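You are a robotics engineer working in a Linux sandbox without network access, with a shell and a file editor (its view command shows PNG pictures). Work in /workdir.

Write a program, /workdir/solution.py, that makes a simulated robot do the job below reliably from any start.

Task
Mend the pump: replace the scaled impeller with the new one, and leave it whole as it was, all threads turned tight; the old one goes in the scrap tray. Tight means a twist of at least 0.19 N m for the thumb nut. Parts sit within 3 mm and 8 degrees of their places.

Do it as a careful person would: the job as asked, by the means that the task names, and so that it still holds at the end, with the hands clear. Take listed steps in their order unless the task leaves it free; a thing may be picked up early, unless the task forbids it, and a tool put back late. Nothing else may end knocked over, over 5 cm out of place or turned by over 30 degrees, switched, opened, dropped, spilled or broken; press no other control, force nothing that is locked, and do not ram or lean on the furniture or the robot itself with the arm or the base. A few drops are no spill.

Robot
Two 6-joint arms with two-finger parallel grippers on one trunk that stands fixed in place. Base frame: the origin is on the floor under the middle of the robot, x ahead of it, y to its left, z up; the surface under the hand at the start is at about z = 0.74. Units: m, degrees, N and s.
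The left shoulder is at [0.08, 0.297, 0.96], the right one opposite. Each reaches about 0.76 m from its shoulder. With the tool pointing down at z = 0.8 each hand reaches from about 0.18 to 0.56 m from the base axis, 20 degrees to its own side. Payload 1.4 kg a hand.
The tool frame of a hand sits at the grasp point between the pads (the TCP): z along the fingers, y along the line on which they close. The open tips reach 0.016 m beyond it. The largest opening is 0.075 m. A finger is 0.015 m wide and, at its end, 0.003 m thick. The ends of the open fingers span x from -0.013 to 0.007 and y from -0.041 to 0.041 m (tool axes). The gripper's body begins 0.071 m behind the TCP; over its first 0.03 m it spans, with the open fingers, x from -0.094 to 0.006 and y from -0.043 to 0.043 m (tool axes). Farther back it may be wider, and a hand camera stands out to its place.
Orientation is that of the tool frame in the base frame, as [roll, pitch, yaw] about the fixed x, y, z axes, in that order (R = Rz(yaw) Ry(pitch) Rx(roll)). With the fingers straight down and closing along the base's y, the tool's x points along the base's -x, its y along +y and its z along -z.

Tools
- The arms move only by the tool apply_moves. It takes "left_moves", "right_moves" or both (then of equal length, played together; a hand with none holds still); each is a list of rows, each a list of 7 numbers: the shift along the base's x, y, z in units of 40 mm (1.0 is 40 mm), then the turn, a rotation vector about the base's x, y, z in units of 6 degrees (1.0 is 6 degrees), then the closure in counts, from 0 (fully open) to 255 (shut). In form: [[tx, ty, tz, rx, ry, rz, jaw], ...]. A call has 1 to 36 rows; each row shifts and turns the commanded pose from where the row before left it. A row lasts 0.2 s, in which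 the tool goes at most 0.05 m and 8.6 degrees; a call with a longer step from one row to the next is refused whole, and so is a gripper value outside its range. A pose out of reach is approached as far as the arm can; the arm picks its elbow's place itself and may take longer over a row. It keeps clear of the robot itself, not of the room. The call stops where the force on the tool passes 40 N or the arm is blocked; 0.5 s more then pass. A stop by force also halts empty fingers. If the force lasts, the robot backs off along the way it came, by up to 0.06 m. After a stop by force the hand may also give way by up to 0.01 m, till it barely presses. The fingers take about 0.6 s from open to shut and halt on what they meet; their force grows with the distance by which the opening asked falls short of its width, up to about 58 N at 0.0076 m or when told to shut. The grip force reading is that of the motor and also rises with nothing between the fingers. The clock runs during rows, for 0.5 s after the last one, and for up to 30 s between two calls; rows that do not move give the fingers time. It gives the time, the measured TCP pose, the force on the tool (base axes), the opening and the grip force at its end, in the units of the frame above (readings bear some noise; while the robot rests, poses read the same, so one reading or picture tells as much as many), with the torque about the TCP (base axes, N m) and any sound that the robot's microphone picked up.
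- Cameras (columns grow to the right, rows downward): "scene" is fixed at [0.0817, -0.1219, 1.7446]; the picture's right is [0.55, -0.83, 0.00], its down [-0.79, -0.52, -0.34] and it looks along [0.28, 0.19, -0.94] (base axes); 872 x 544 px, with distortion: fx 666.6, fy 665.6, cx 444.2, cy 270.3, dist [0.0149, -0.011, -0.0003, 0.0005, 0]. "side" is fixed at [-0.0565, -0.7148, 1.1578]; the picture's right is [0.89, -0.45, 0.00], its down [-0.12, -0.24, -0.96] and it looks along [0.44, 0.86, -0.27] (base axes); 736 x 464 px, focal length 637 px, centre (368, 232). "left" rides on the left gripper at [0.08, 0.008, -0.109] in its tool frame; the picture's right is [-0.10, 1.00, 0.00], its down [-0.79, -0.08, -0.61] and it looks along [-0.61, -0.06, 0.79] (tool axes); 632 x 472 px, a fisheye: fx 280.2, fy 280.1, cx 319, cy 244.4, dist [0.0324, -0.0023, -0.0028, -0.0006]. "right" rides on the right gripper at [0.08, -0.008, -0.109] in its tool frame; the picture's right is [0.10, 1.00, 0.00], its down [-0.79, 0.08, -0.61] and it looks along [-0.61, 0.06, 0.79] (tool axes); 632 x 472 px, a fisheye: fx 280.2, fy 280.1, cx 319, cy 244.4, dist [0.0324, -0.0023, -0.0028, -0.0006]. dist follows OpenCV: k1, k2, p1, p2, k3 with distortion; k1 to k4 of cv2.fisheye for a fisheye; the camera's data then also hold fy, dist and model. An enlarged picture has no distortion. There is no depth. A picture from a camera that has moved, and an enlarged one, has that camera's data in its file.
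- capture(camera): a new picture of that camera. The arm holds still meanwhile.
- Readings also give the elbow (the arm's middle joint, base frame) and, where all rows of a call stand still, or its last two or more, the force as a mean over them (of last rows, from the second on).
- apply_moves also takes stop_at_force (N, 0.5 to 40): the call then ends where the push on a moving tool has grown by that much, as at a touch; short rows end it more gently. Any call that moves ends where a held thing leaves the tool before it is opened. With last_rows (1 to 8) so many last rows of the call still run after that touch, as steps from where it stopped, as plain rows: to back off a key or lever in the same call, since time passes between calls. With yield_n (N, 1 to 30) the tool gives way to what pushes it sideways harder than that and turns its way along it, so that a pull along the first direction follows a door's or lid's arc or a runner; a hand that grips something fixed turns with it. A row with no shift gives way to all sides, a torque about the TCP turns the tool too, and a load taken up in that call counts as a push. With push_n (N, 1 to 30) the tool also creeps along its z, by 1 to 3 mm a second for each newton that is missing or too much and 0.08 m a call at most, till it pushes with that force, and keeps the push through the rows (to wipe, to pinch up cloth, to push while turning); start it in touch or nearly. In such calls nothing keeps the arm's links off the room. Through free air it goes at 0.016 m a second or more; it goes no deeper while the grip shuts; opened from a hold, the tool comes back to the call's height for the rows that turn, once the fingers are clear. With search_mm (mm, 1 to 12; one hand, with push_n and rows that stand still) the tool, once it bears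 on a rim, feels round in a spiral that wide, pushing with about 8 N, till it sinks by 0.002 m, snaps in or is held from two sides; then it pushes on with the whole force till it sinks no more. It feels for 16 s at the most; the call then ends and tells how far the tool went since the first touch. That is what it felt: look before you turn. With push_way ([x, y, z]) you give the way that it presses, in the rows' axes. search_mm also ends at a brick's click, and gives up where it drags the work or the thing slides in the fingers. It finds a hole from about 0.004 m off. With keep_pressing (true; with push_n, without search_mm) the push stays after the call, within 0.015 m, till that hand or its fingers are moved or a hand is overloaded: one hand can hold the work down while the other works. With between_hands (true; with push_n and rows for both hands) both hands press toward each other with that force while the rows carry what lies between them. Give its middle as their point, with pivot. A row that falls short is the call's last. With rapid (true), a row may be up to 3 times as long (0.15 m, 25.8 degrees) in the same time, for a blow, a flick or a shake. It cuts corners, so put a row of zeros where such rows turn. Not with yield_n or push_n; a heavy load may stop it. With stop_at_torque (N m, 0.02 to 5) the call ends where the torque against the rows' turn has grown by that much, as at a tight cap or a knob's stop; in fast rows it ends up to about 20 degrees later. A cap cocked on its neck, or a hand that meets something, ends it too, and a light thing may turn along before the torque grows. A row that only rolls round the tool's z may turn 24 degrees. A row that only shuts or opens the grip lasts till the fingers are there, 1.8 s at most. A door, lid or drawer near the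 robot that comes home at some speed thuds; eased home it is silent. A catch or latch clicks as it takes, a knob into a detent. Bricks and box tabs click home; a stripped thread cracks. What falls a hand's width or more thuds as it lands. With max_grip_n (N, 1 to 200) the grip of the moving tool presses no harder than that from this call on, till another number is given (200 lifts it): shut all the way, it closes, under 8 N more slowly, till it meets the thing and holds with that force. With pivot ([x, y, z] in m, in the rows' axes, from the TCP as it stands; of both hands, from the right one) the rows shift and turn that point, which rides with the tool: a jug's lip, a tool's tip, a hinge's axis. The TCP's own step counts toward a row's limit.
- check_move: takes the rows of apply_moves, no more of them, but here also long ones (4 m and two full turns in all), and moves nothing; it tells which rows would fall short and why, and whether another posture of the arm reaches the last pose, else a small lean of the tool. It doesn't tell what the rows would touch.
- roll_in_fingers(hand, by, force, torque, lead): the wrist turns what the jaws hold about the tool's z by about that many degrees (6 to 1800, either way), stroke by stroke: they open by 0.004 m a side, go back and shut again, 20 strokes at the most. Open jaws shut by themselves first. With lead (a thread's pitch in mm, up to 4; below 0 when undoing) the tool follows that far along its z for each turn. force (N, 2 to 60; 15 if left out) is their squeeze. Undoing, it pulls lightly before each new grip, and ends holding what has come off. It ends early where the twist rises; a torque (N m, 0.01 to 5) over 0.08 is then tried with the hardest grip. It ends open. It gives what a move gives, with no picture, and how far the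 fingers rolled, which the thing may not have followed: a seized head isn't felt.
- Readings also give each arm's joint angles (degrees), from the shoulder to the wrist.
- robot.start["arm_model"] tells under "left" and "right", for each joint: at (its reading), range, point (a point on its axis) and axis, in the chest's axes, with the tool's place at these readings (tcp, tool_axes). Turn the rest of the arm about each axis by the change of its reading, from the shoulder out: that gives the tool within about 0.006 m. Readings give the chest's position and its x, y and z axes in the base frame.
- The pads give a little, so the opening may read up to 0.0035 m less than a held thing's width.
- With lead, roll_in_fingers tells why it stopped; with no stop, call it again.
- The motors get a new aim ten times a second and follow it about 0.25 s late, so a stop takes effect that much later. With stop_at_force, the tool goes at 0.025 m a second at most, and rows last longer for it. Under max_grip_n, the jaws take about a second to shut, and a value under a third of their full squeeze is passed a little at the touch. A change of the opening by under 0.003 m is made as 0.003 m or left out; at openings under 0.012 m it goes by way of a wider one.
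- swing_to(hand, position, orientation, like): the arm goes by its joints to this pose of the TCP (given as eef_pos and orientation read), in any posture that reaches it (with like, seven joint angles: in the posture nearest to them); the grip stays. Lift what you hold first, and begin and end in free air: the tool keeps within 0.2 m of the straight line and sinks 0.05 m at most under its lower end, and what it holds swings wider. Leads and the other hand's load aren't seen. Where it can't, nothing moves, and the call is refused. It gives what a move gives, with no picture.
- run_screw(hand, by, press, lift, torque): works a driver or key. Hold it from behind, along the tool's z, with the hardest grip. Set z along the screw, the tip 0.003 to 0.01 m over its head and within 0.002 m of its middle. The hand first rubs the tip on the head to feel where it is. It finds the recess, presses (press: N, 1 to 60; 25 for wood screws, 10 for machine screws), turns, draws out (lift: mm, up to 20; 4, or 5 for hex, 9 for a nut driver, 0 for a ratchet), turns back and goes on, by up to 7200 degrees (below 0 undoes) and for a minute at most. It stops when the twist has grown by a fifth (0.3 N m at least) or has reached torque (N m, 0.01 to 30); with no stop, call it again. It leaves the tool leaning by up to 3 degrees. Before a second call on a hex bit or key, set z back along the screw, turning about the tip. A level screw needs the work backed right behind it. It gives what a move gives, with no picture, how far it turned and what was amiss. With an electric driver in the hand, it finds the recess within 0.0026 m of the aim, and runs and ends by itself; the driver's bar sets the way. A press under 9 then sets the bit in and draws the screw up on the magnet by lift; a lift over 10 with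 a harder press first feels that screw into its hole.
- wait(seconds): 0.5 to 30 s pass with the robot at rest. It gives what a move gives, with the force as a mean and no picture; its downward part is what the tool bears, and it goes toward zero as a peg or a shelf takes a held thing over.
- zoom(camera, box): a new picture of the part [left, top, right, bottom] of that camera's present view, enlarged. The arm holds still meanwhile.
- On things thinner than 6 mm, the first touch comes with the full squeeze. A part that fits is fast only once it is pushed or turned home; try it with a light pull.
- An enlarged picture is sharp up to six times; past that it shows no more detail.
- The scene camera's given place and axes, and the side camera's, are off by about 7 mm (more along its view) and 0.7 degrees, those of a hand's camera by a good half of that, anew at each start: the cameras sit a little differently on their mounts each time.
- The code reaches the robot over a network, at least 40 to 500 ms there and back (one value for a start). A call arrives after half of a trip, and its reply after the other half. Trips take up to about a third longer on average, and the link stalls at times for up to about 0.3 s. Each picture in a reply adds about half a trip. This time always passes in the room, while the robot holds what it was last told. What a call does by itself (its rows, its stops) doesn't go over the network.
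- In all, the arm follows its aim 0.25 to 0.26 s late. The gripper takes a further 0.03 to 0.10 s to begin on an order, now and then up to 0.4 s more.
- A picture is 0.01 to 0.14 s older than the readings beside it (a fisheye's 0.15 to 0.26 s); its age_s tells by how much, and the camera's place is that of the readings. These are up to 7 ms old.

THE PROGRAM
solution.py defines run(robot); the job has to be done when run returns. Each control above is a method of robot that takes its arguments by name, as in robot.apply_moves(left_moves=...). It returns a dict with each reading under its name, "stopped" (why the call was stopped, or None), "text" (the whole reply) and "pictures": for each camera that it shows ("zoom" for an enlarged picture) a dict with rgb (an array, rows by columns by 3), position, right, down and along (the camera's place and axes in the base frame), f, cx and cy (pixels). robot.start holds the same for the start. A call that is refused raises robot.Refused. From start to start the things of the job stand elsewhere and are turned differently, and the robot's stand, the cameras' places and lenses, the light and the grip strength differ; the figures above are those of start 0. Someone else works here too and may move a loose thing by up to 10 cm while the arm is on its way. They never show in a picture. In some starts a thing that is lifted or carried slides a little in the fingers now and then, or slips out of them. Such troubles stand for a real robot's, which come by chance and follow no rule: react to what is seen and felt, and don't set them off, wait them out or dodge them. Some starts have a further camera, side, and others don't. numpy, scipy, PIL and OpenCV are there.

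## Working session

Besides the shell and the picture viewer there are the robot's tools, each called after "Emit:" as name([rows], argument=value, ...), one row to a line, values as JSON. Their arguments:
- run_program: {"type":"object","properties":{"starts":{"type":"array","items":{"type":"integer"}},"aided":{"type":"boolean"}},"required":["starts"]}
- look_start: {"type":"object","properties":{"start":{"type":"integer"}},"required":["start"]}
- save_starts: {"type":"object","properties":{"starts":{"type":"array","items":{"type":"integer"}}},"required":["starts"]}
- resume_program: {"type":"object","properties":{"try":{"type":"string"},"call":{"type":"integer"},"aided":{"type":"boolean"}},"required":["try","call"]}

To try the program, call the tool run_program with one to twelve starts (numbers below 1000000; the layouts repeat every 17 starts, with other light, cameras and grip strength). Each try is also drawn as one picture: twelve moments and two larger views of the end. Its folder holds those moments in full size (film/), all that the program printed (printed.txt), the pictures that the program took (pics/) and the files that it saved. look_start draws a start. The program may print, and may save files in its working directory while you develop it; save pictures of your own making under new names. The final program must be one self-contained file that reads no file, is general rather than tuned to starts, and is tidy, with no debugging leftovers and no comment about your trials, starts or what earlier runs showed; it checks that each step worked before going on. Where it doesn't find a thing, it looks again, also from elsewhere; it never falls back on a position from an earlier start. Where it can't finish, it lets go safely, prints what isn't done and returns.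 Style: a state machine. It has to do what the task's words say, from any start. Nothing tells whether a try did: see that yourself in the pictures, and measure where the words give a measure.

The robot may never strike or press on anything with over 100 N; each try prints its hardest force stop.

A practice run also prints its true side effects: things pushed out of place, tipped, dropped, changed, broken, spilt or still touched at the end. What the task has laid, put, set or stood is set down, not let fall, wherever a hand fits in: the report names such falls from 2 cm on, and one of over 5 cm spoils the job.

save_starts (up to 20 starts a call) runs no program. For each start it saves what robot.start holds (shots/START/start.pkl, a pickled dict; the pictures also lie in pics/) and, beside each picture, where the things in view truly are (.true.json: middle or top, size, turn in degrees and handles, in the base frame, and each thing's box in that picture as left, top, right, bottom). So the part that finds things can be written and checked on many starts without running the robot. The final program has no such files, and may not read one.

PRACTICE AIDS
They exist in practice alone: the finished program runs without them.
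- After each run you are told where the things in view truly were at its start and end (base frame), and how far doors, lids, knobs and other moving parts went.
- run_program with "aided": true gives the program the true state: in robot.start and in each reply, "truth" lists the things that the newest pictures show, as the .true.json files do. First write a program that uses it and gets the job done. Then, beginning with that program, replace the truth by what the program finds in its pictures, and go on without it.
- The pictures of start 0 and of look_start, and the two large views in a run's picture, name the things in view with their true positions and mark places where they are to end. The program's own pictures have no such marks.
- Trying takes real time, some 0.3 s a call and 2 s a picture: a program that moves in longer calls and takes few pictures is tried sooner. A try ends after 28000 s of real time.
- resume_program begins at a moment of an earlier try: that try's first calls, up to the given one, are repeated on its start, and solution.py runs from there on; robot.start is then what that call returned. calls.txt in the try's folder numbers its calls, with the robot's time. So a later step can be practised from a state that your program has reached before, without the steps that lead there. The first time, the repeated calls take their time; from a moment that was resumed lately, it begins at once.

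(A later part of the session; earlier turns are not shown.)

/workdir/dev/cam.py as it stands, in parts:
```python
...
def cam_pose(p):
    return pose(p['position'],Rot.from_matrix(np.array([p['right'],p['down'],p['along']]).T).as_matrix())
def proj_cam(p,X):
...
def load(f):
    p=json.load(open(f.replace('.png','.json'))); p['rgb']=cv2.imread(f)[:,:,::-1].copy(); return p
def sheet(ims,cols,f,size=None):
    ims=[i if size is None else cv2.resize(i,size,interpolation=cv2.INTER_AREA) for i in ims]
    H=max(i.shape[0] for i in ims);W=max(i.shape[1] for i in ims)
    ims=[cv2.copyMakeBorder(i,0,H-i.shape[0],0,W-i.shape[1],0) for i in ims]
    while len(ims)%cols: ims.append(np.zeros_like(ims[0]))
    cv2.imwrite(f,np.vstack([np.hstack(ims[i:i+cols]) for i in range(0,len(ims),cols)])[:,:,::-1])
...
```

Emit:
run_program(starts=[0,1,3,8], aided=true)

```text
start 0: the program ran to its end; ended at 68 s after 42 calls; force stops 0; side effects: pump housing is still touched; picture: runs/005_start0/film.png
truly, at the start (base frame, m): new impeller middle [0.281, -0.008, 0.752], turned 148.0 degrees; pump housing middle [0.446, 0.095, 0.851], turned -90.0 degrees; thumb nut middle [0.46, 0.149, 0.864], turned -90.0 degrees; thumb nut middle [0.46, 0.041, 0.864], turned -90.0 degrees; scaled impeller middle [0.46, 0.095, 0.839], turned -90.0 degrees; pump scrap top [0.46, 0.263, 0.744], turned -92.0 degrees; green plug middle [0.371, -0.249, 0.748], turned 0.0 degrees; blue plug middle [0.327, -0.234, 0.748], turned 0.0 degrees; white plug middle [0.283, -0.269, 0.748], turned 0.0 degrees; red plug middle [0.239, -0.224, 0.748], turned 0.0 degrees; yellow plug middle [0.195, -0.254, 0.748], turned 0.0 degrees; scrap tray middle [0.46, 0.263, 0.752], turned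 -92.0 degrees; bearing ring middle [0.495, 0.4, 0.746], turned 90.0 degrees; wiring chart middle [0.744, -0.45, 0.873], turned -90.0 degrees; strainer basket middle [0.575, 0.392, 0.767], turned -65.0 degrees; leaflet middle [0.672, 0.006, 0.873], turned -92.0 degrees
truly, at the end (base frame, m): new impeller middle [0.281, -0.008, 0.752], turned 148.0 degrees; pump housing middle [0.446, 0.095, 0.851], turned -90.0 degrees; thumb nut middle [0.46, 0.149, 0.864], turned -90.0 degrees; thumb nut middle [0.46, 0.041, 0.864], turned -90.0 degrees; scaled impeller middle [0.46, 0.095, 0.839], turned -90.0 degrees; pump scrap top [0.46, 0.263, 0.744], turned -92.0 degrees; scrap tray middle [0.46, 0.263, 0.752], turned -92.0 degrees; leaflet middle [0.672, 0.006, 0.873], turned -92.0 degrees; white plug middle [0.283, -0.269, 0.748], turned 0.0 degrees; yellow plug middle [0.195, -0.254, 0.748], turned 0.0 degrees; blue plug middle [0.327, -0.234, 0.748], turned 0.0 degrees; green plug middle [0.371, -0.249, 0.748], turned 0.0 degrees; red plug middle [0.239, -0.224, 0.748], turned 0.0 degrees; bearing ring middle [0.495, 0.4, 0.746], turned 90.0 degrees; strainer basket middle [0.575, 0.392, 0.767], turned -65.0 degrees; filter cylinder middle [0.665, 0.395, 0.774], turned -90.0 degrees

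start 1: the program ran to its end; ended at 68 s after 42 calls; force stops 0; side effects: none; picture: runs/005_start1/film.png
truly, at the start (base frame, m): new impeller middle [0.522, -0.301, 0.752], turned -95.0 degrees; pump housing middle [0.446, -0.105, 0.851], turned -90.0 degrees; thumb nut middle [0.46, -0.051, 0.864], turned -90.0 degrees; thumb nut middle [0.46, -0.159, 0.864], turned -90.0 degrees; scaled impeller middle [0.46, -0.105, 0.839], turned -90.0 degrees; pump scrap top [0.491, 0.042, 0.744], turned -110.0 degrees; bearing ring middle [0.495, 0.2, 0.746], turned 90.0 degrees; red plug middle [0.239, -0.424, 0.748], turned 0.0 degrees; blue plug middle [0.327, -0.434, 0.748], turned 0.0 degrees; short spray arm middle [0.56, 0.277, 0.753], turned -1.0 degrees; yellow plug middle [0.195, -0.454, 0.748], turned 0.0 degrees; strainer basket middle [0.575, 0.192, 0.767], turned -65.0 degrees; green plug middle [0.371, -0.449, 0.748], turned 0.0 degrees; white plug middle [0.283, -0.469, 0.748], turned 0.0 degrees; scrap tray middle [0.491, 0.042, 0.752], turned -110.0 degrees; filter cylinder middle [0.665, 0.195, 0.774], turned -90.0 degrees
truly, at the end (base frame, m): new impeller middle [0.522, -0.301, 0.752], turned -95.0 degrees; pump housing middle [0.446, -0.105, 0.851], turned -90.0 degrees; thumb nut middle [0.46, -0.051, 0.864], turned -90.0 degrees; thumb nut middle [0.46, -0.159, 0.864], turned -90.0 degrees; pump scrap top [0.491, 0.042, 0.744], turned -110.0 degrees; scrap tray middle [0.491, 0.042, 0.752], turned -110.0 degrees; leaflet middle [0.715, -0.182, 0.873], turned -77.0 degrees; bearing ring middle [0.495, 0.2, 0.746], turned 90.0 degrees; strainer basket middle [0.575, 0.192, 0.767], turned -65.0 degrees; blue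 plug middle [0.327, -0.434, 0.748], turned 0.0 degrees; green plug middle [0.371, -0.449, 0.748], turned 0.0 degrees; filter cylinder middle [0.665, 0.195, 0.774], turned -90.0 degrees; short spray arm middle [0.56, 0.277, 0.753], turned -1.0 degrees; red plug middle [0.239, -0.424, 0.748], turned 0.0 degrees; white plug middle [0.283, -0.469, 0.748], turned 0.0 degrees

start 3: the program ran to its end; ended at 77 s after 42 calls; force stops 0; side effects: none; picture: runs/005_start3/film.png
truly, at the start (base frame, m): new impeller middle [0.36, -0.129, 0.752], turned -86.0 degrees; pump housing middle [0.446, -0.055, 0.851], turned -90.0 degrees; thumb nut middle [0.46, -0.001, 0.864], turned -90.0 degrees; thumb nut middle [0.46, -0.109, 0.864], turned -90.0 degrees; scaled impeller middle [0.46, -0.055, 0.839], turned -90.0 degrees; pump scrap top [0.46, 0.113, 0.744], turned -92.0 degrees; scrap tray middle [0.46, 0.113, 0.752], turned -92.0 degrees; red plug middle [0.239, -0.374, 0.748], turned 0.0 degrees; blue plug middle [0.327, -0.384, 0.748], turned 0.0 degrees; green plug middle [0.371, -0.399, 0.748], turned 0.0 degrees; white plug middle [0.283, -0.419, 0.748], turned 0.0 degrees; yellow plug middle [0.195, -0.404, 0.748], turned 0.0 degrees; bearing ring middle [0.495, 0.25, 0.746], turned 90.0 degrees; strainer basket middle [0.575, 0.242, 0.767], turned -65.0 degrees
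truly, at the end (base frame, m): new impeller middle [0.36, -0.129, 0.752], turned -86.0 degrees; pump housing middle [0.446, -0.055, 0.851], turned -90.0 degrees; thumb nut middle [0.46, -0.001, 0.864], turned -90.0 degrees; thumb nut middle [0.46, -0.109, 0.864], turned -90.0 degrees; pump scrap top [0.46, 0.113, 0.744], turned -92.0 degrees; scrap tray middle [0.46, 0.113, 0.752], turned -92.0 degrees; leaflet middle [0.722, -0.083, 0.873], turned -96.0 degrees; bearing ring middle [0.495, 0.25, 0.746], turned 90.0 degrees; strainer basket middle [0.575, 0.242, 0.767], turned -65.0 degrees; blue plug middle [0.327, -0.384, 0.748], turned 0.0 degrees; green plug middle [0.371, -0.399, 0.748], turned 0.0 degrees; filter cylinder middle [0.665, 0.245, 0.774], turned -90.0 degrees; short spray arm middle [0.56, 0.327, 0.753], turned -1.0 degrees; red plug middle [0.239, -0.374, 0.748], turned 0.0 degrees; white plug middle [0.283, -0.419, 0.748], turned 0.0 degrees

start 8: the program ran to its end; ended at 67 s after 42 calls; force stops 0; side effects: none; picture: runs/005_start8/film.png
truly, at the start (base frame, m): new impeller middle [0.36, 0.019, 0.752], turned 79.0 degrees; pump housing middle [0.446, 0.045, 0.851], turned -90.0 degrees; thumb nut middle [0.46, 0.099, 0.864], turned -90.0 degrees; thumb nut middle [0.46, -0.009, 0.864], turned -90.0 degrees; scaled impeller middle [0.46, 0.045, 0.839], turned -90.0 degrees; pump scrap top [0.46, 0.213, 0.744], turned -92.0 degrees; green plug middle [0.371, -0.299, 0.748], turned 0.0 degrees; blue plug middle [0.327, -0.284, 0.748], turned 0.0 degrees; white plug middle [0.283, -0.319, 0.748], turned 0.0 degrees; red plug middle [0.239, -0.274, 0.748], turned 0.0 degrees; yellow plug middle [0.195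, -0.304, 0.748], turned 0.0 degrees; scrap tray middle [0.46, 0.213, 0.752], turned -92.0 degrees; bearing ring middle [0.495, 0.35, 0.746], turned 90.0 degrees; strainer basket middle [0.575, 0.342, 0.767], turned -65.0 degrees; leaflet middle [0.663, -0.016, 0.873], turned -87.0 degrees; wiring chart middle [0.744, -0.5, 0.873], turned -90.0 degrees
truly, at the end (base frame, m): new impeller middle [0.36, 0.019, 0.752], turned 79.0 degrees; pump housing middle [0.446, 0.045, 0.851], turned -90.0 degrees; thumb nut middle [0.46, 0.099, 0.864], turned -90.0 degrees; thumb nut middle [0.46, -0.009, 0.864], turned -90.0 degrees; scaled impeller middle [0.46, 0.045, 0.839], turned -90.0 degrees; pump scrap top [0.46, 0.213, 0.744], turned -92.0 degrees; leaflet middle [0.663, -0.016, 0.873], turned -87.0 degrees; scrap tray middle [0.46, 0.213, 0.752], turned -92.0 degrees; white plug middle [0.283, -0.319, 0.748], turned 0.0 degrees; blue plug middle [0.327, -0.284, 0.748], turned 0.0 degrees; yellow plug middle [0.195, -0.304, 0.748], turned 0.0 degrees; green plug middle [0.371, -0.299, 0.748], turned 0.0 degrees; red plug middle [0.239, -0.274, 0.748], turned 0.0 degrees; bearing ring middle [0.495, 0.35, 0.746], turned 90.0 degrees; strainer basket middle [0.575, 0.342, 0.767], turned -65.0 degrees; filter cylinder middle [0.665, 0.345, 0.774], turned -90.0 degrees
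```

```bash
cd /workdir; ls runs; python3 -c "
import sys; sys.path.insert(0,'dev')
from cam import *
import pickle,glob
d=pickle.load(open(glob.glob('runs/005*/log.pkl')[0],'rb'))
sheet([o['pic']['rgb'] for o in d['out']],5,'pics/a.png',(380,380))
"
```

```text
002_start0
003_start0
004_start0
005_start0
005_start1
005_start3
005_start8
```

View /workdir/pics/a.png

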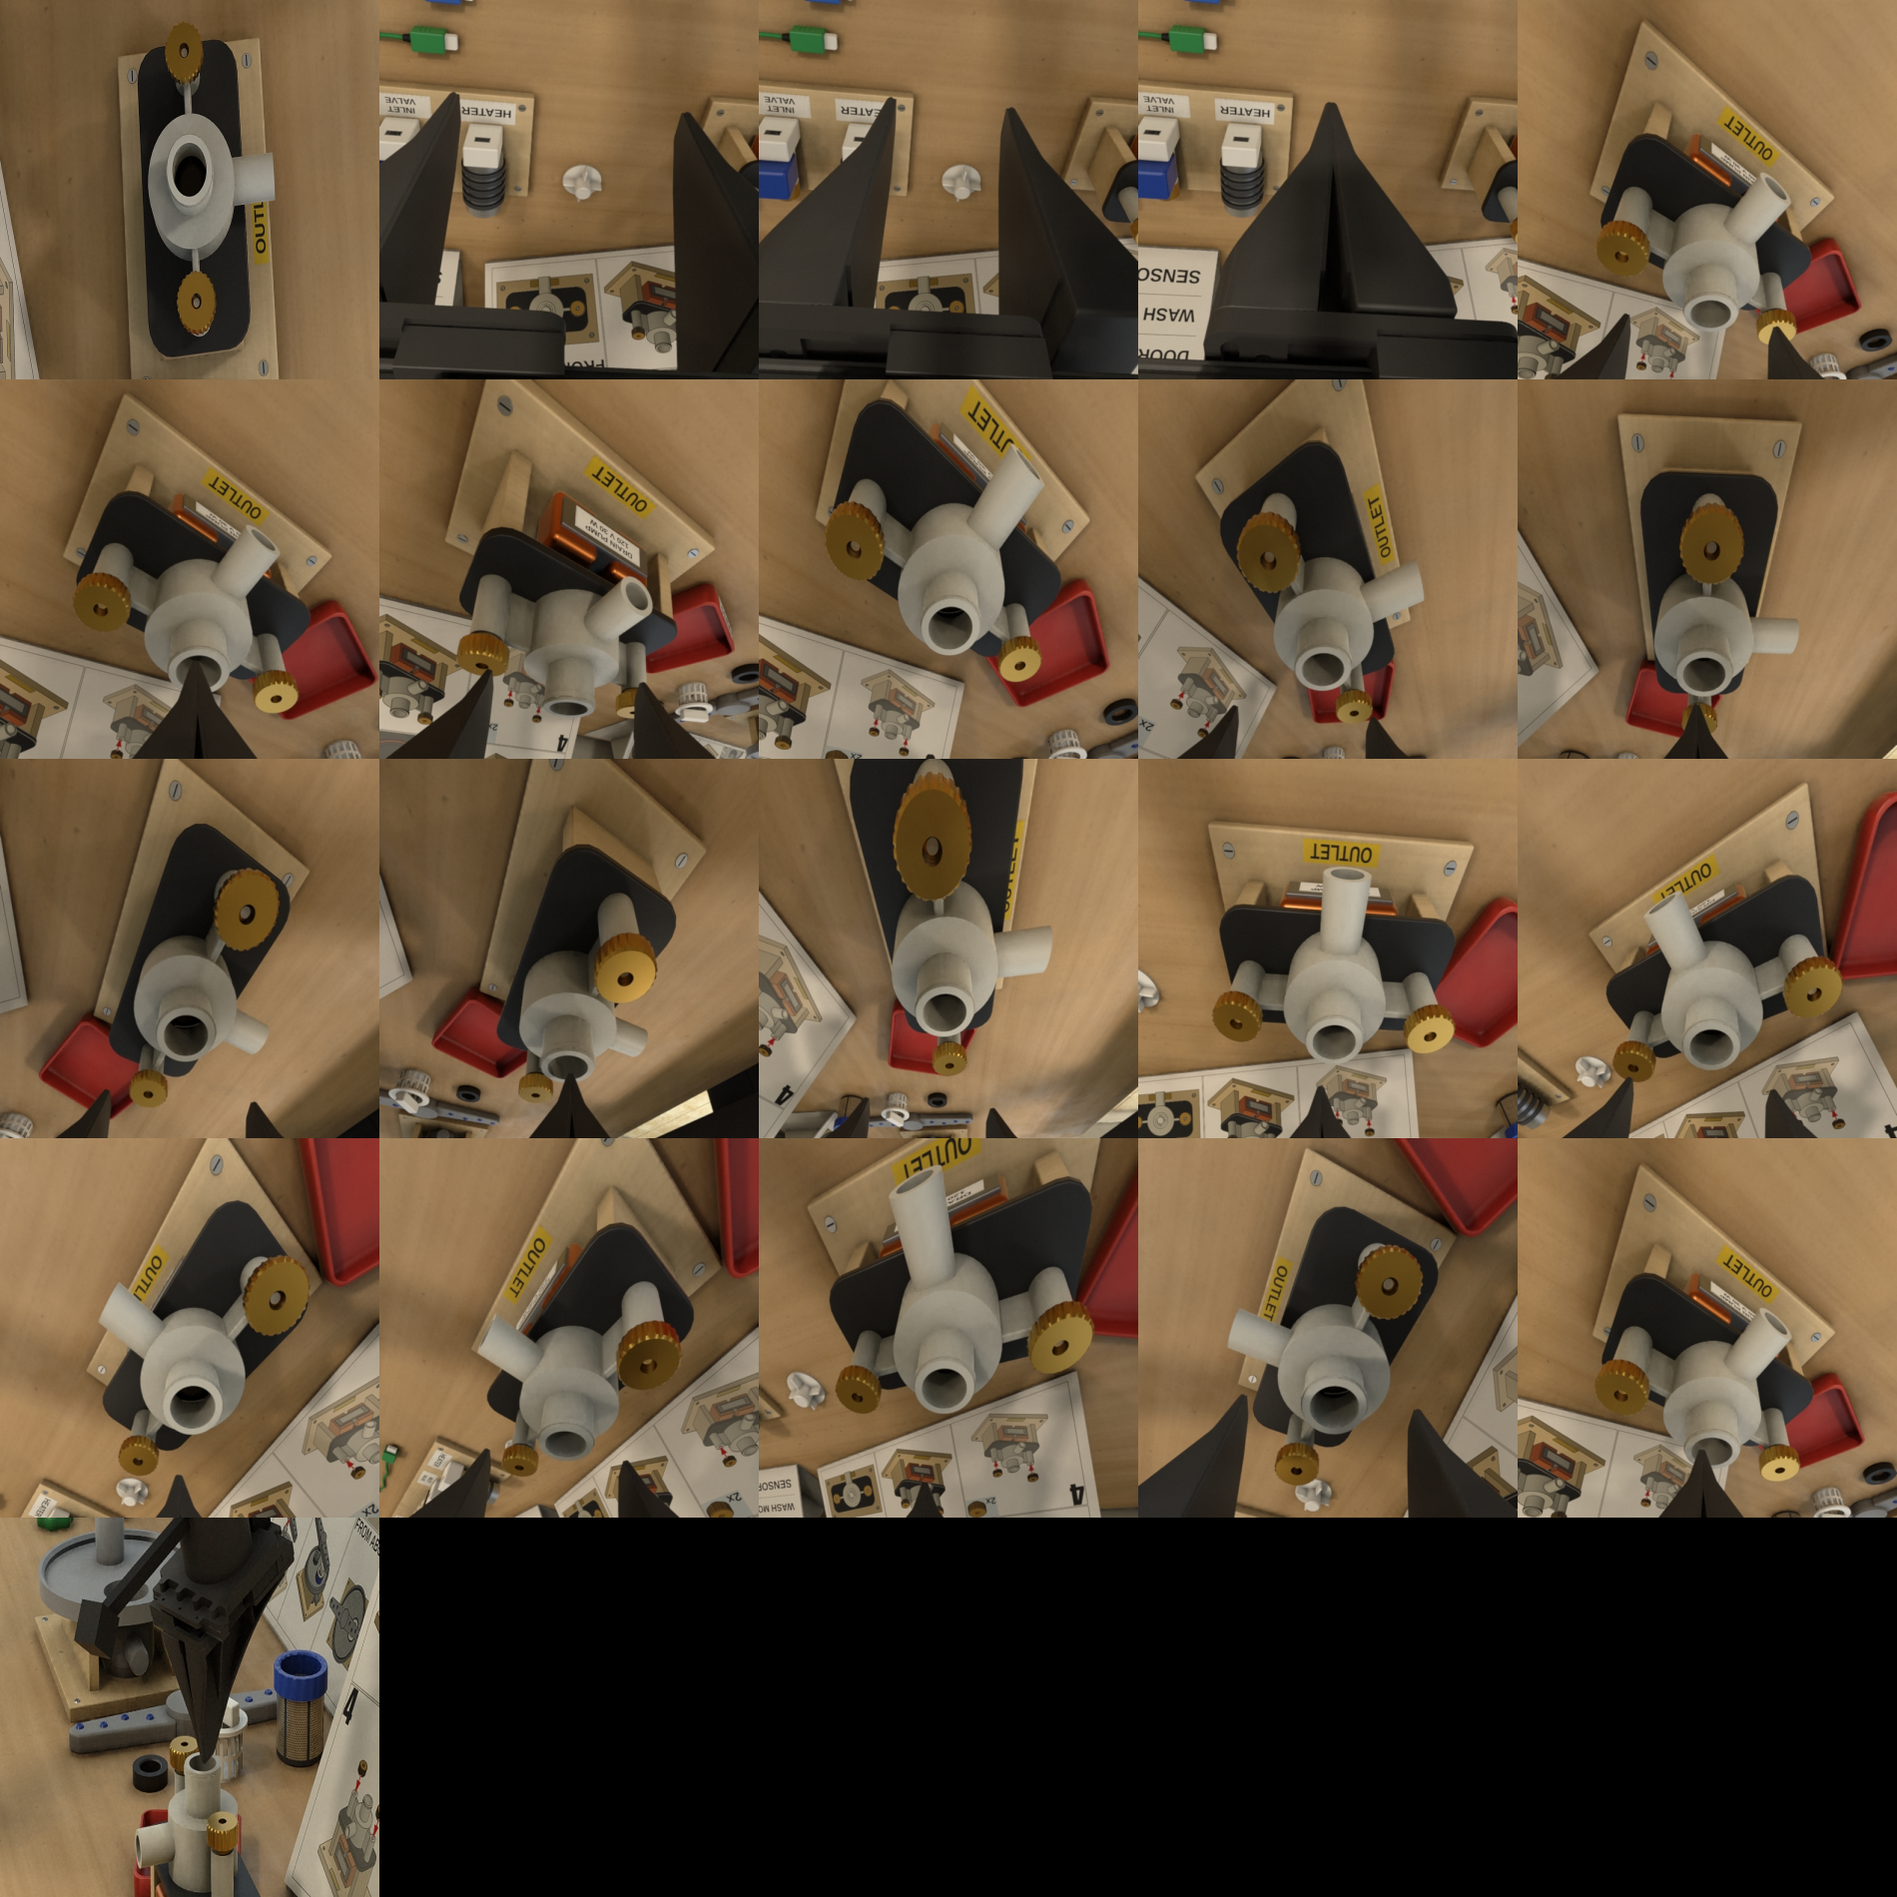

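```bash
cd /workdir; python3 -c "
import sys; sys.path.insert(0,'dev')
from cam import *
import pickle,glob
d=pickle.load(open('runs/005_start1/log.pkl','rb'))
o=d['out']
sheet([o[i]['pic']['rgb'] for i in (6,13,1)]+[o[-1]['pic']['rgb'][:,50:682],o[0]['pic']['rgb'][:,120:752],o[3]['pic']['rgb']],3,'pics/a.png')
p=load('runs/002_start0/pics/008_zoom.png'); T=cam_pose(p)
def bp(p,u,v,z):
    T=cam_pose(p); r=T[:3,:3]@[(u-p['cx'])/p['f'],(v-p['cy'])/p['f'],1]; return np.round((T[:3,3]+r*(z-T[2,3])/r[2])*1000,1)
for n,u,v,z in [('nutL',293,82,.8715),('nutR',561,238,.8715),('tube',426,143,.882),('tubeL',381,143,.882),('c1',153,297,.75),('c2',528,528,.75),('c3',681,300,.75),('s1',190,292,.75),('s2',521,491,.75),('s3',642,308,.75),('l1',303,353,.75),('l2',289,375,.75),('l3',398,441,.75),('l4',412,420,.75),('pa',240,226,.82),('pb',500,383,.82),('pc',565,362,.82),('pd',620,275,.82),('pe',600,218,.82)]: print(n,bp(p,u,v,z))
"
```

```text
nutL [468.5 143.6 871.5]
nutR [469.1  33.5 871.5]
tube [469.4  89.2 882. ]
tubeL [460.9 102.2 882. ]
c1 [414.2 174.1 750. ]
c2 [413.8   2.2 750. ]
c3 [526.1   2.3 750. ]
s1 [423.9 163.3 750. ]
s2 [425.   12.3 750. ]
s3 [514.9  13.1 750. ]
l1 [426.7 112.5 750. ]
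l2 [416.1 111.9 750. ]
l3 [416.3  62.2 750. ]
l4 [426.5  62.4 750. ]
pa [431.5 142.8 820. ]
pb [431.5  30.8 820. ]
pc [451.2  15.7 820. ]
pd [491.1  17.  820. ]
pe [506.6  35.  820. ]
```

View /workdir/pics/a.png

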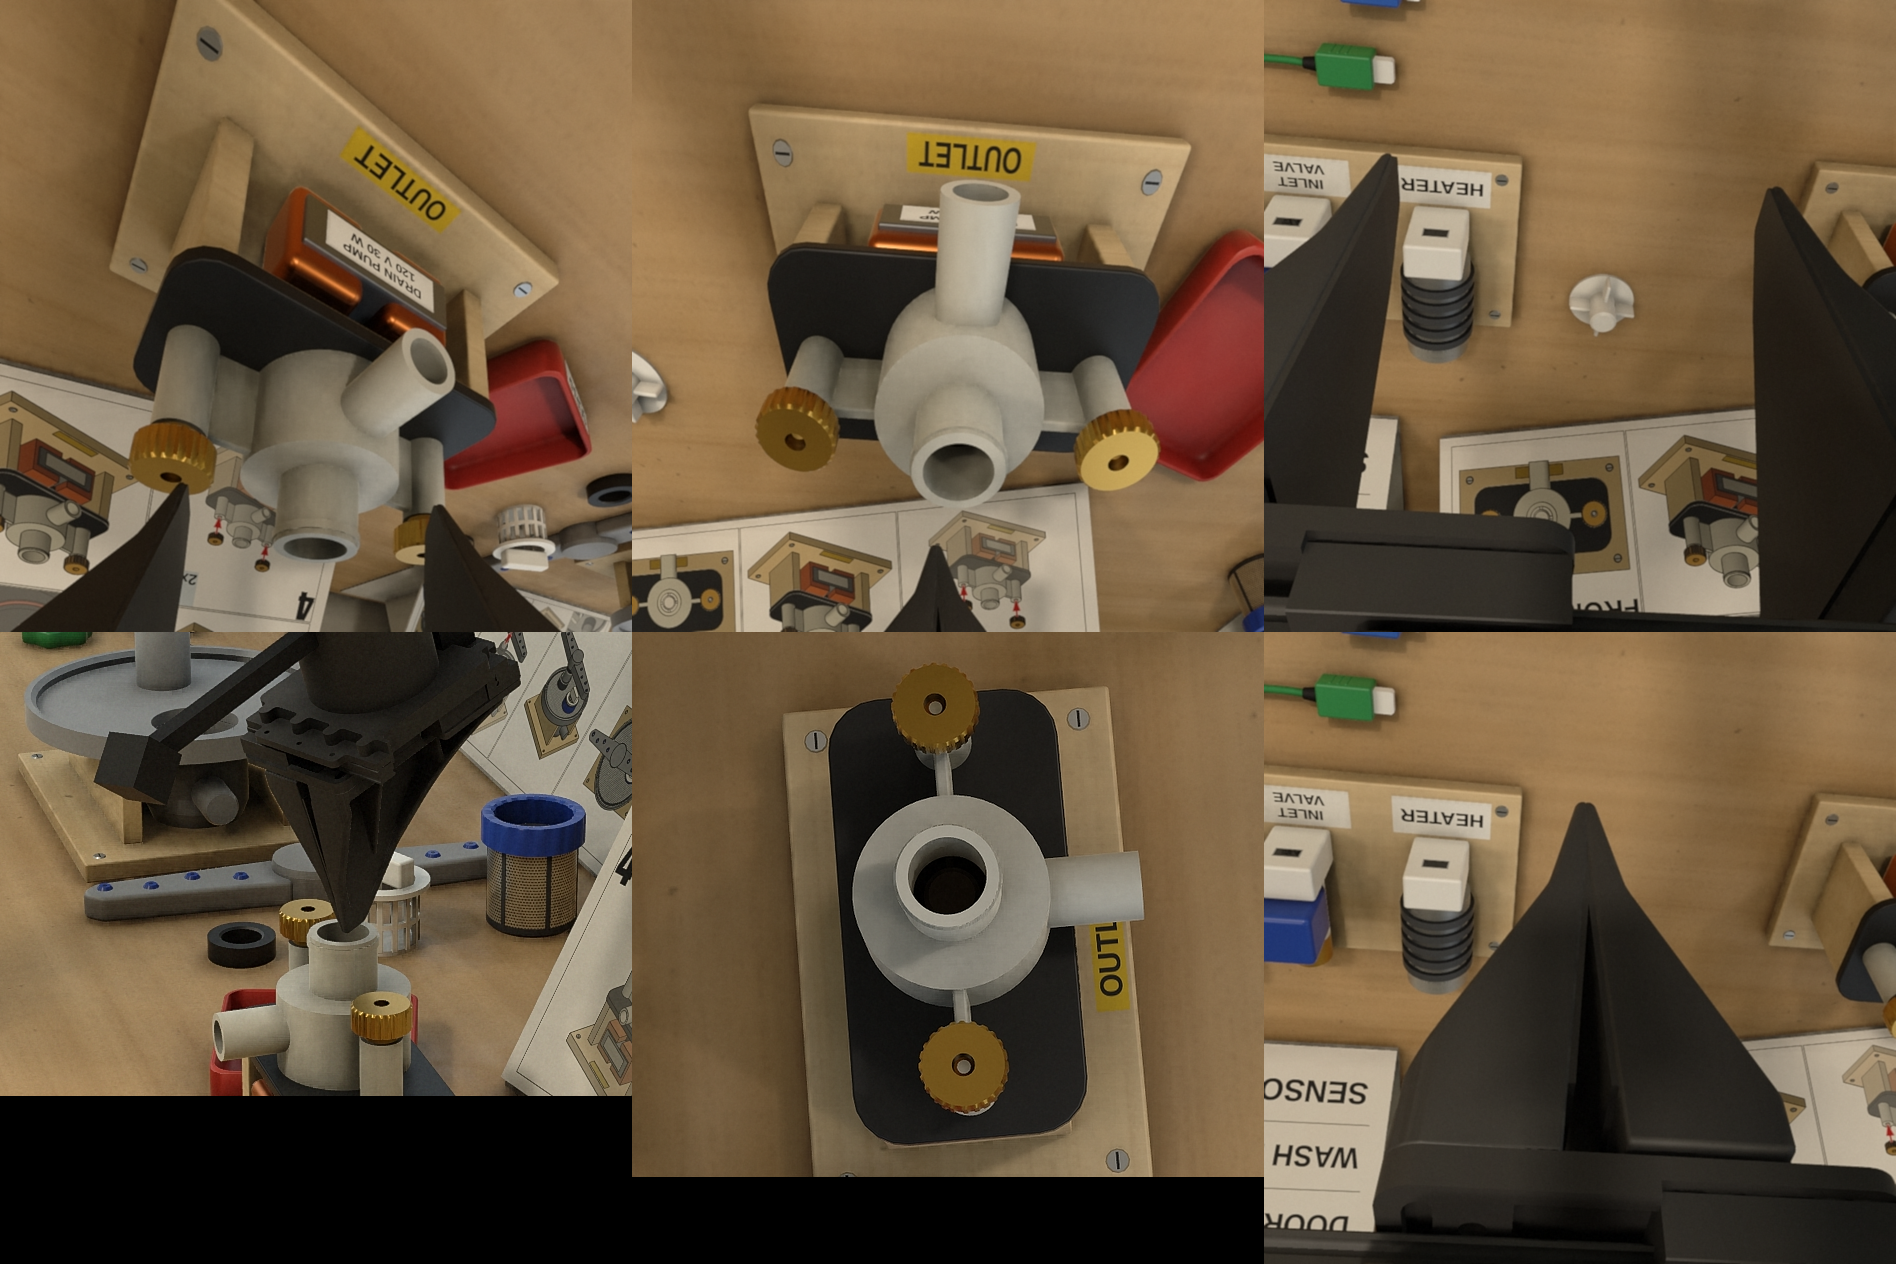

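```bash
cd /workdir; cat > src/a_geometry.py <<'EOF'
import cv2
import numpy as np
from scipy.spatial import ConvexHull
from scipy.spatial.transform import Rotation

MM = 0.001
DEG = np.pi / 180
X, Y, Z = np.eye(3)


# ---------------------------------------------------------------- rigid motions

def turn(vector):
    return cv2.Rodrigues(np.asarray(vector, float))[0]


def turn_vector(matrix):
    return Rotation.from_matrix(matrix).as_rotvec()


def pose(position=(0, 0, 0), axes=None):
    result = np.eye(4)
    result[:3, 3] = position
    if axes is not None:
        result[:3, :3] = axes
    return result


def upright(position, yaw=0.0):
    return pose(position, turn(Z * yaw))


def inverse(frame):
    return pose(-frame[:3, :3].T @ frame[:3, 3], frame[:3, :3].T)


def apply(frame, points):
    return np.asarray(points) @ frame[:3, :3].T + frame[:3, 3]


def nudged(frame, step):
    """The frame shifted by step[:3] and turned about its own origin by step[3:]."""
    return pose(frame[:3, 3] + step[:3], turn(step[3:]) @ frame[:3, :3])


def shifted(frame, shift):
    return pose(frame[:3, 3] + shift, frame[:3, :3])


def difference(frame, other):
    """The step that nudges other into frame."""
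    return np.r_[frame[:3, 3] - other[:3, 3], turn_vector(frame[:3, :3] @ other[:3, :3].T)]


def heading(frame):
    return np.arctan2(frame[1, 0], frame[0, 0])


def lean(frame):
    return np.arccos(np.clip(frame[2, 2], -1, 1))


def wrap(angle, period=2 * np.pi):
    return (angle + period / 2) % period - period / 2


def norm(vectors):
    return np.linalg.norm(vectors, axis=-1)


def unit(vectors):
    return vectors / np.maximum(norm(vectors), 1e-12)[..., None]


def around(count):
    angles = (np.arange(count) + 0.5) * 2 * np.pi / count
    return np.c_[np.cos(angles), np.sin(angles)]


# ---------------------------------------------------------------- solids

class Solid:
    """A convex body of one colour. trust weighs its outline in a fit."""

    def __init__(self, corners, colour, trust=1.0, edges=()):
        self.colour, self.trust = colour, trust
        self.corners = np.asarray(corners, float)
        self.planes = np.unique(ConvexHull(self.corners).equations.round(7), axis=0)
        self.edges = edges

    def hit(self, eye, rays):
        """How far along each ray the body is met; infinite where it is missed."""
        slope = rays @ self.planes[:, :3].T
        reach = -(self.planes[:, :3] @ eye + self.planes[:, 3]) / np.where(slope == 0, 1e-12, slope)
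        enter = np.where(slope < 0, reach, -np.inf).max(axis=1)
        leave = np.where(slope >= 0, reach, np.inf).min(axis=1)
        return np.where((enter < leave) & (enter > 0), enter, np.inf)

    def outline(self, eye):
        """Points on the edges, and the edges' directions there."""
        points, directions = [np.empty((0, 3))], [np.empty((0, 3))]
        for first, second, count in self.edges:
            start, end = self.corners[first], self.corners[second]
            points.append(start + np.outer((np.arange(count) + 0.5) / count, end - start))
            directions.append(np.tile(unit(end - start), (count, 1)))
        return np.vstack(points), np.vstack(directions)


class Cylinder:
    """A round body that begins at foot and runs along one of the part's axes."""

    def __init__(self, foot, length, radius, colour, trust=1.0, axis=2, count=40):
        self.colour, self.trust = colour, trust
        self.foot, self.length, self.radius = np.asarray(foot, float), length, radius
        self.axis, self.across = np.eye(3)[axis], np.delete(np.eye(3), axis, axis=0)
        self.count = count
        rim = self.foot + radius * around(12) @ self.across
        self.corners = np.vstack([rim, rim + length * self.axis])

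    def hit(self, eye, rays):
        centre, flat = self.across @ (eye - self.foot), rays @ self.across.T
        square, half = np.maximum((flat ** 2).sum(axis=1), 1e-12), flat @ centre
        gap = half ** 2 - square * (centre @ centre - self.radius ** 2)
        root = np.sqrt(np.maximum(gap, 0))
        slope, level = rays @ self.axis + 1e-12, self.axis @ (eye - self.foot)
        ends = np.array([-level / slope, (self.length - level) / slope])
        enter = np.maximum((-half - root) / square, ends.min(axis=0))
        leave = np.minimum((-half + root) / square, ends.max(axis=0))
        return np.where((gap > 0) & (enter < leave) & (enter > 0), enter, np.inf)

    def outline(self, eye):
        spokes = around(self.count) @ self.across
        rim, tangents = self.foot + self.radius * spokes, np.cross(self.axis, spokes)
        if self.length < MM:
            return rim + self.length * self.axis, tangents
        points, directions = [rim, rim + self.length * self.axis], [tangents, tangents]
        toward = self.across.T @ self.across @ (eye - self.foot)
        cosine = min(self.radius / max(norm(toward), 1e-9), 1.0)
        count = self.count // 3
        heights = np.outer((np.arange(count) + 0.5) / count * self.length, self.axis)
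        for sine in np.array([-1, 1]) * np.sqrt(1 - cosine ** 2):
            spoke = cosine * unit(toward) + sine * np.cross(self.axis, unit(toward))
            points.append(self.foot + self.radius * spoke + heights)
            directions.append(np.tile(self.axis, (count, 1)))
        return np.vstack(points), np.vstack(directions)


def slab(centre, half, heights, colour, trust=1.0, corner=0.0, spacing=3.0):
    """A plate with square or rounded corners, given in millimetres."""
    steps = np.linspace(0, np.pi / 2, 7) if corner else np.zeros(1)
    ring = np.array([
        np.add(centre, np.multiply(signs, np.subtract(half, corner)))
        + corner * np.array([np.cos(angle + k * np.pi / 2), np.sin(angle + k * np.pi / 2)])
        for k, signs in enumerate([(1, 1), (-1, 1), (-1, -1), (1, -1)]) for angle in steps])
    size = len(ring)
    corners = np.vstack([np.c_[ring, np.full(size, height)] for height in heights])
    pairs = [(size + k, size + (k + 1) % size) for k in range(size)]
    if heights[1] - heights[0] > 1:
        pairs += [(k, (k + 1) % size) for k in range(size)]
        pairs += [] if corner else [(k, size + k) for k in range(size)]
    edges = [(a, b, max(1, round(norm(corners[a] - corners[b]) / spacing))) for a, b in pairs]
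    return Solid(corners * MM, colour, trust, edges)


def rod(foot, length, radius, colour, trust=1.0, axis=2, count=40):
    """A cylinder given in millimetres."""
    return Cylinder(np.multiply(foot, MM), length * MM, radius * MM, colour, trust, axis, count)


def cast(bodies, eye, rays):
    """Distance and colour of what each ray meets first. bodies holds (solids, pose) pairs."""
    depth, colour = np.full(len(rays), np.inf), np.full(len(rays), "", "U8")
    for solids, frame in bodies:
        local_eye, local_rays = apply(inverse(frame), eye), rays @ frame[:3, :3]
        for solid in solids:
            reach = solid.hit(local_eye, local_rays)
            nearer = reach < depth
            depth[nearer], colour[nearer] = reach[nearer], solid.colour
    return depth, colour

EOF
cat > dev/v1.py <<'EOF'
import sys; sys.path.insert(0,'/workdir/src'); sys.path.insert(0,'/workdir/dev')
from a_geometry import *
from cam import proj_cam, cam_pose, sheet
import pickle
def find_edges(p,img,uv,nrm,L):
    # returns offsets (N,K) and strengths (N,K)
    s=np.arange(-L-1,L+2,1.0); tan=np.c_[-nrm[:,1],nrm[:,0]]
    acc=0
    for t in (-1.5,0,1.5):
        xy=(uv[:,None]+s[None,:,None]*nrm[:,None]+t*tan[:,None]-0.5).astype(np.float32)
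        acc=acc+cv2.remap(img,xy[...,0],xy[...,1],cv2.INTER_LINEAR,borderMode=cv2.BORDER_REPLICATE)/3
    g=norm(acc[:,2:]-acc[:,:-2])/2; s=s[1:-1]
    a,b,c=g[:,:-2],g[:,1:-1],g[:,2:]
    pk=(b>a)&(b>=c)&(b>1.2)
    off=s[1:-1]+np.clip(0.5*(a-c)/np.minimum(a-2*b+c,-1e-6),-.5,.5)
    return off,np.where(pk,b,0)
def samples(bodies,which,T):
    eye=T[:3,3];P=[];D=[];W=[]
    for k in which:
        solids,F=bodies[k]
        for s in solids:
            if s.trust>0:
                a,b=s.outline(apply(inverse(F),eye));P.append(apply(F,a));D.append(b@F[:3,:3].T);W.append(np.full(len(a),s.trust))
    return np.vstack(P),np.vstack(D),np.concatenate(W)
def pr(p,T,P): return proj_cam(p,apply(inverse(T),P))
def visible(p,bodies,T,P,D):
    eye=T[:3,3]; d=norm(P-eye); r=(P-eye)/d[:,None]
    n=unit(np.cross(r,D)); e=2.0/p['f']
    z0,_=cast(bodies,eye,r); za,ca=cast(bodies,eye,unit(r+e*n)); zb,cb=cast(bodies,eye,unit(r-e*n))
    uv=pr(p,T,P);H,W=p['rgb'].shape[:2]
    ok=(z0>d-0.0005)&(np.minimum(za,zb)>d-0.004)&(uv>4).all(1)&(uv[:,0]<W-4)&(uv[:,1]<H-4)
    return ok,ca,cb,np.maximum(za,zb)-d
def draw(p,T,P,col=(0,255,0),im=None,sc=1):
    im=cv2.resize(p['rgb'],None,fx=sc,fy=sc,interpolation=cv2.INTER_CUBIC) if im is None else im
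    for u,v in pr(p,T,P)*sc-0.5: cv2.circle(im,(int(u*16),int(v*16)),12,col,-1,cv2.LINE_AA,4)
    return im
def pump(g):
    S=[slab((0,0),(g['bx'],g['by']),(0,g['bz']),'wood',.3,spacing=5),
       slab((g['lx'],0),(g['lhx'],g['lhy']),(g['bz'],g['bz']+.2),'yellow',1),
       slab((0,0),(g['px'],g['py']),(g['pz0'],80),'black',1,corner=g['pr']),
       slab((0,0),(30,66),(10,74),'wood',0),slab((0,0),(37,33),(20,66),'other',0)]
    S+=[rod((a*g['sx'],b*g['sy'],g['bz']),.3,g['sr'],'steel',1,count=12) for a in(-1,1) for b in(-1,1)]
    return S
def housing(g):
    S=[rod((0,0,0),g['hz'],g['hr'],'white',count=60),rod((0,0,g['hz']),g['tz']-g['hz'],g['tr'],'white'),rod((0,0,g['tz']-g['bl']-1.5),g['bl'],g['br'],'white'),rod((0,0,g['tz']),.1,g['ti'],'other'),
       rod((-g['ox'],0,g['oz']),g['ox']-20,g['or'],'white',axis=0),rod((-g['ox']-.1,0,g['oz']),.1,g['oi'],'other',axis=0),
       slab((0,0),(2,50),(0,g['rz']),'white',0)]
    S+=[rod((0,b*54,0),g['qz'],g['qr'],'white') for b in(-1,1)]
    return S
def nut(g):
    return [rod((0,0,0),g['n0'],g['nw'],'black',0),rod((0,0,g['n0']),g['n1']-g['n0'],g['nr'],'brass'),rod((0,0,g['n1']),.1,g['nh'],'other',count=16)]
G=dict(bx=55,by=85,bz=10,lx=-47.5,lhx=5.3,lhy=25,px=37,py=72,pz0=74,pr=17,sx=45,sy=75,sr=4,hz=36,hr=28.5,tz=62,tr=13.5,bl=3,br=14.5,ti=10.5,ox=57,oz=20,oi=7.5,rz=33,qz=36,qr=9,n0=4,n1=15.5,nw=10,nr=13,nh=3.2); G['or']=10
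def scene(g):
    return [(pump(g),pose()),(housing(g),pose([0,0,.08]))]+[(nut(g),pose([0,b*.054,.08+g['qz']*MM])) for b in(-1,1)]
def gn(p,T,bodies,which,scales,img=None,occl=[]):
    img=cv2.GaussianBlur(p['rgb'].astype(np.float32),(0,0),0.8) if img is None else img
    for L,sg in scales:
        P,D,W=samples(bodies,which,T); ok,ca,cb,dz=visible(p,bodies,T,P,D)
        W=W*np.where((ca!=cb),1,np.where(dz>.003,.5,.25))
        idx=np.flatnonzero(ok);P,D,W=P[ok],D[ok],W[ok]
        uv=pr(p,T,P); t=unit(pr(p,T,P+D*1e-4)-uv); n=np.c_[-t[:,1],t[:,0]]
        off,st=find_edges(p,img,uv,n,L)
        for it in range(5):
            u=pr(p,T,P); cur=((u-uv)*n).sum(1)
            sc=np.sqrt(np.minimum(st,25))*np.exp(-.5*((off-cur[:,None])/sg)**2)
            k=sc.argmax(1);ar=np.arange(len(k)); res=off[ar,k]-cur; w=W*(st[ar,k]>0)*np.minimum(st[ar,k]/8,1)/(1+(res/(sg*.6))**2)**2
            J=np.array([((pr(p,nudged(T,e*1e-5),P)-u)*n).sum(1)/1e-5 for e in np.eye(6)]).T
            T=nudged(T,np.linalg.solve((J.T*w)@J+np.diag([1e4]*3+[3e2]*3)*sg**2,(J.T*w)@res))
    return T,dict(idx=idx,n=n,target=uv+n*off[ar,k][:,None],w=w,res=res,P=P,W=W)
EOF
cat > dev/t1.py <<'EOF'
from v1 import *
import kin
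def feats(rgb):
    l=np.log(rgb.astype(np.float32)+6); return np.stack([l.mean(-1),l[...,0]-l[...,1],l[...,1]-l[...,2]],-1)
def coarse(p,T,bodies,ref):
    f=feats(cv2.GaussianBlur(p['rgb'],(0,0),3))-ref
    H,W=f.shape[:2]
    u,v=np.meshgrid(np.arange(-100,W+100,14),np.arange(-100,H+100,14)); r=unit(np.c_[(u.ravel()-p['cx'])/p['f'],(v.ravel()-p['cy'])/p['f'],np.ones(u.size)])@T[:3,:3].T
    z,c=cast(bodies,T[:3,3],r)
    M={'black':(f[...,0]<-.55)&(f[...,2]<-.15),'white':(f[...,0]>-.3)&(f[...,2]<-.22),'brass':(f[...,2]>.3),'yellow':(f[...,2]>.3)}
    keep=np.isin(c,list(M)); P=T[:3,3]+r[keep]*z[keep,None]; ci=np.array([list(M).index(k) for k in c[keep]]); wt=np.array([1,1,2,2])[ci]
    maps=np.stack([cv2.GaussianBlur(m.astype(np.float32),(0,0),3) for m in M.values()])
    rng=np.random.default_rng(0); mu=np.zeros(6); C=np.diag([.006]*3+[.05]*3)**2
    for it in range(12):
        xs=rng.multivariate_normal(mu,C,400 if it==0 else 150); sc=[]
        for x in xs:
            q=pr(p,nudged(T,x),P).astype(int); ins=(q>=0).all(1)&(q[:,0]<W)&(q[:,1]<H)
            sc.append((wt[ins]*(maps[ci[ins],q[ins,1],q[ins,0]]-.4)).sum())
        e=xs[np.argsort(sc)[-20:]]; C=.3*C+.7*(e-mu).T@(e-mu)/20; mu=e.mean(0)
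    return nudged(T,mu)
B=scene(G); out=[]; ims=[]
for s in (0,1,3,8):
    d=pickle.load(open(f'/workdir/runs/005_start{s}/log.pkl','rb')); c=d['truth']['scaled impeller']['centre']; W=pose([c[0],c[1],.74])
    for o in d['out']:
        if o['tag'] not in('pump','scene'): continue
        p=o['pic']; T=inverse(W)@cam_pose(p)
        f=feats(p['rgb']).reshape(-1,3); m=(f[:,2]>.2)&(f[:,2]<.6)&(f[:,1]>.1)&(f[:,1]<.45); ref=np.median(f[m],0)
        T1=coarse(p,T,B,ref)
        T2,i=gn(p,T1,B,range(4),[(14,7),(10,4),(6,2.5),(4,1.5)])
        out.append(dict(s=s,h=d['h'],o=o,T=T2,T0=T,W=W))
        print(s,o['tag'],np.round(difference(T2,T)*([1e3]*3+[57.3]*3),1),round((i['W']*(abs(i['res'])<1)).sum()/i['W'].sum(),2))
        if s==1 and len(ims)<6: ims.append(draw(p,T2,i['P']))
pickle.dump(out,open('/workdir/dev/fit1.pkl','wb')); sheet([i[:632,:632] for i in ims],3,'/workdir/pics/a.png')
EOF
cd dev; time python3 t1.py
```

```text
Traceback (most recent call last):
  File "/workdir/dev/t1.py", line 29, in <module>
    T2,i=gn(p,T1,B,range(4),[(14,7),(10,4),(6,2.5),(4,1.5)])
         ~~^^^^^^^^^^^^^^^^^^^^^^^^^^^^^^^^^^^^^^^^^^^^^^^^^
  File "/workdir/dev/v1.py", line 62, in gn
    off,st=find_edges(p,img,uv,n,L)
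           ~~~~~~~~~~^^^^^^^^^^^^^^
  File "/workdir/dev/v1.py", line 11, in find_edges
    acc=acc+cv2.remap(img,xy[...,0],xy[...,1],cv2.INTER_LINEAR,borderMode=cv2.BORDER_REPLICATE)/3
            ~~~~~~~~~^^^^^^^^^^^^^^^^^^^^^^^^^^^^^^^^^^^^^^^^^^^^^^^^^^^^^^^^^^^^^^^^^^^^^^^^^^
cv2.error: OpenCV(4.12.0) /io/opencv/modules/imgproc/src/imgwarp.cpp:1703: error: (-215:Assertion failed) !_map1.empty() in function 'remap'


real	0m0.739s
user	0m0.734s
sys	0m0.100s
```

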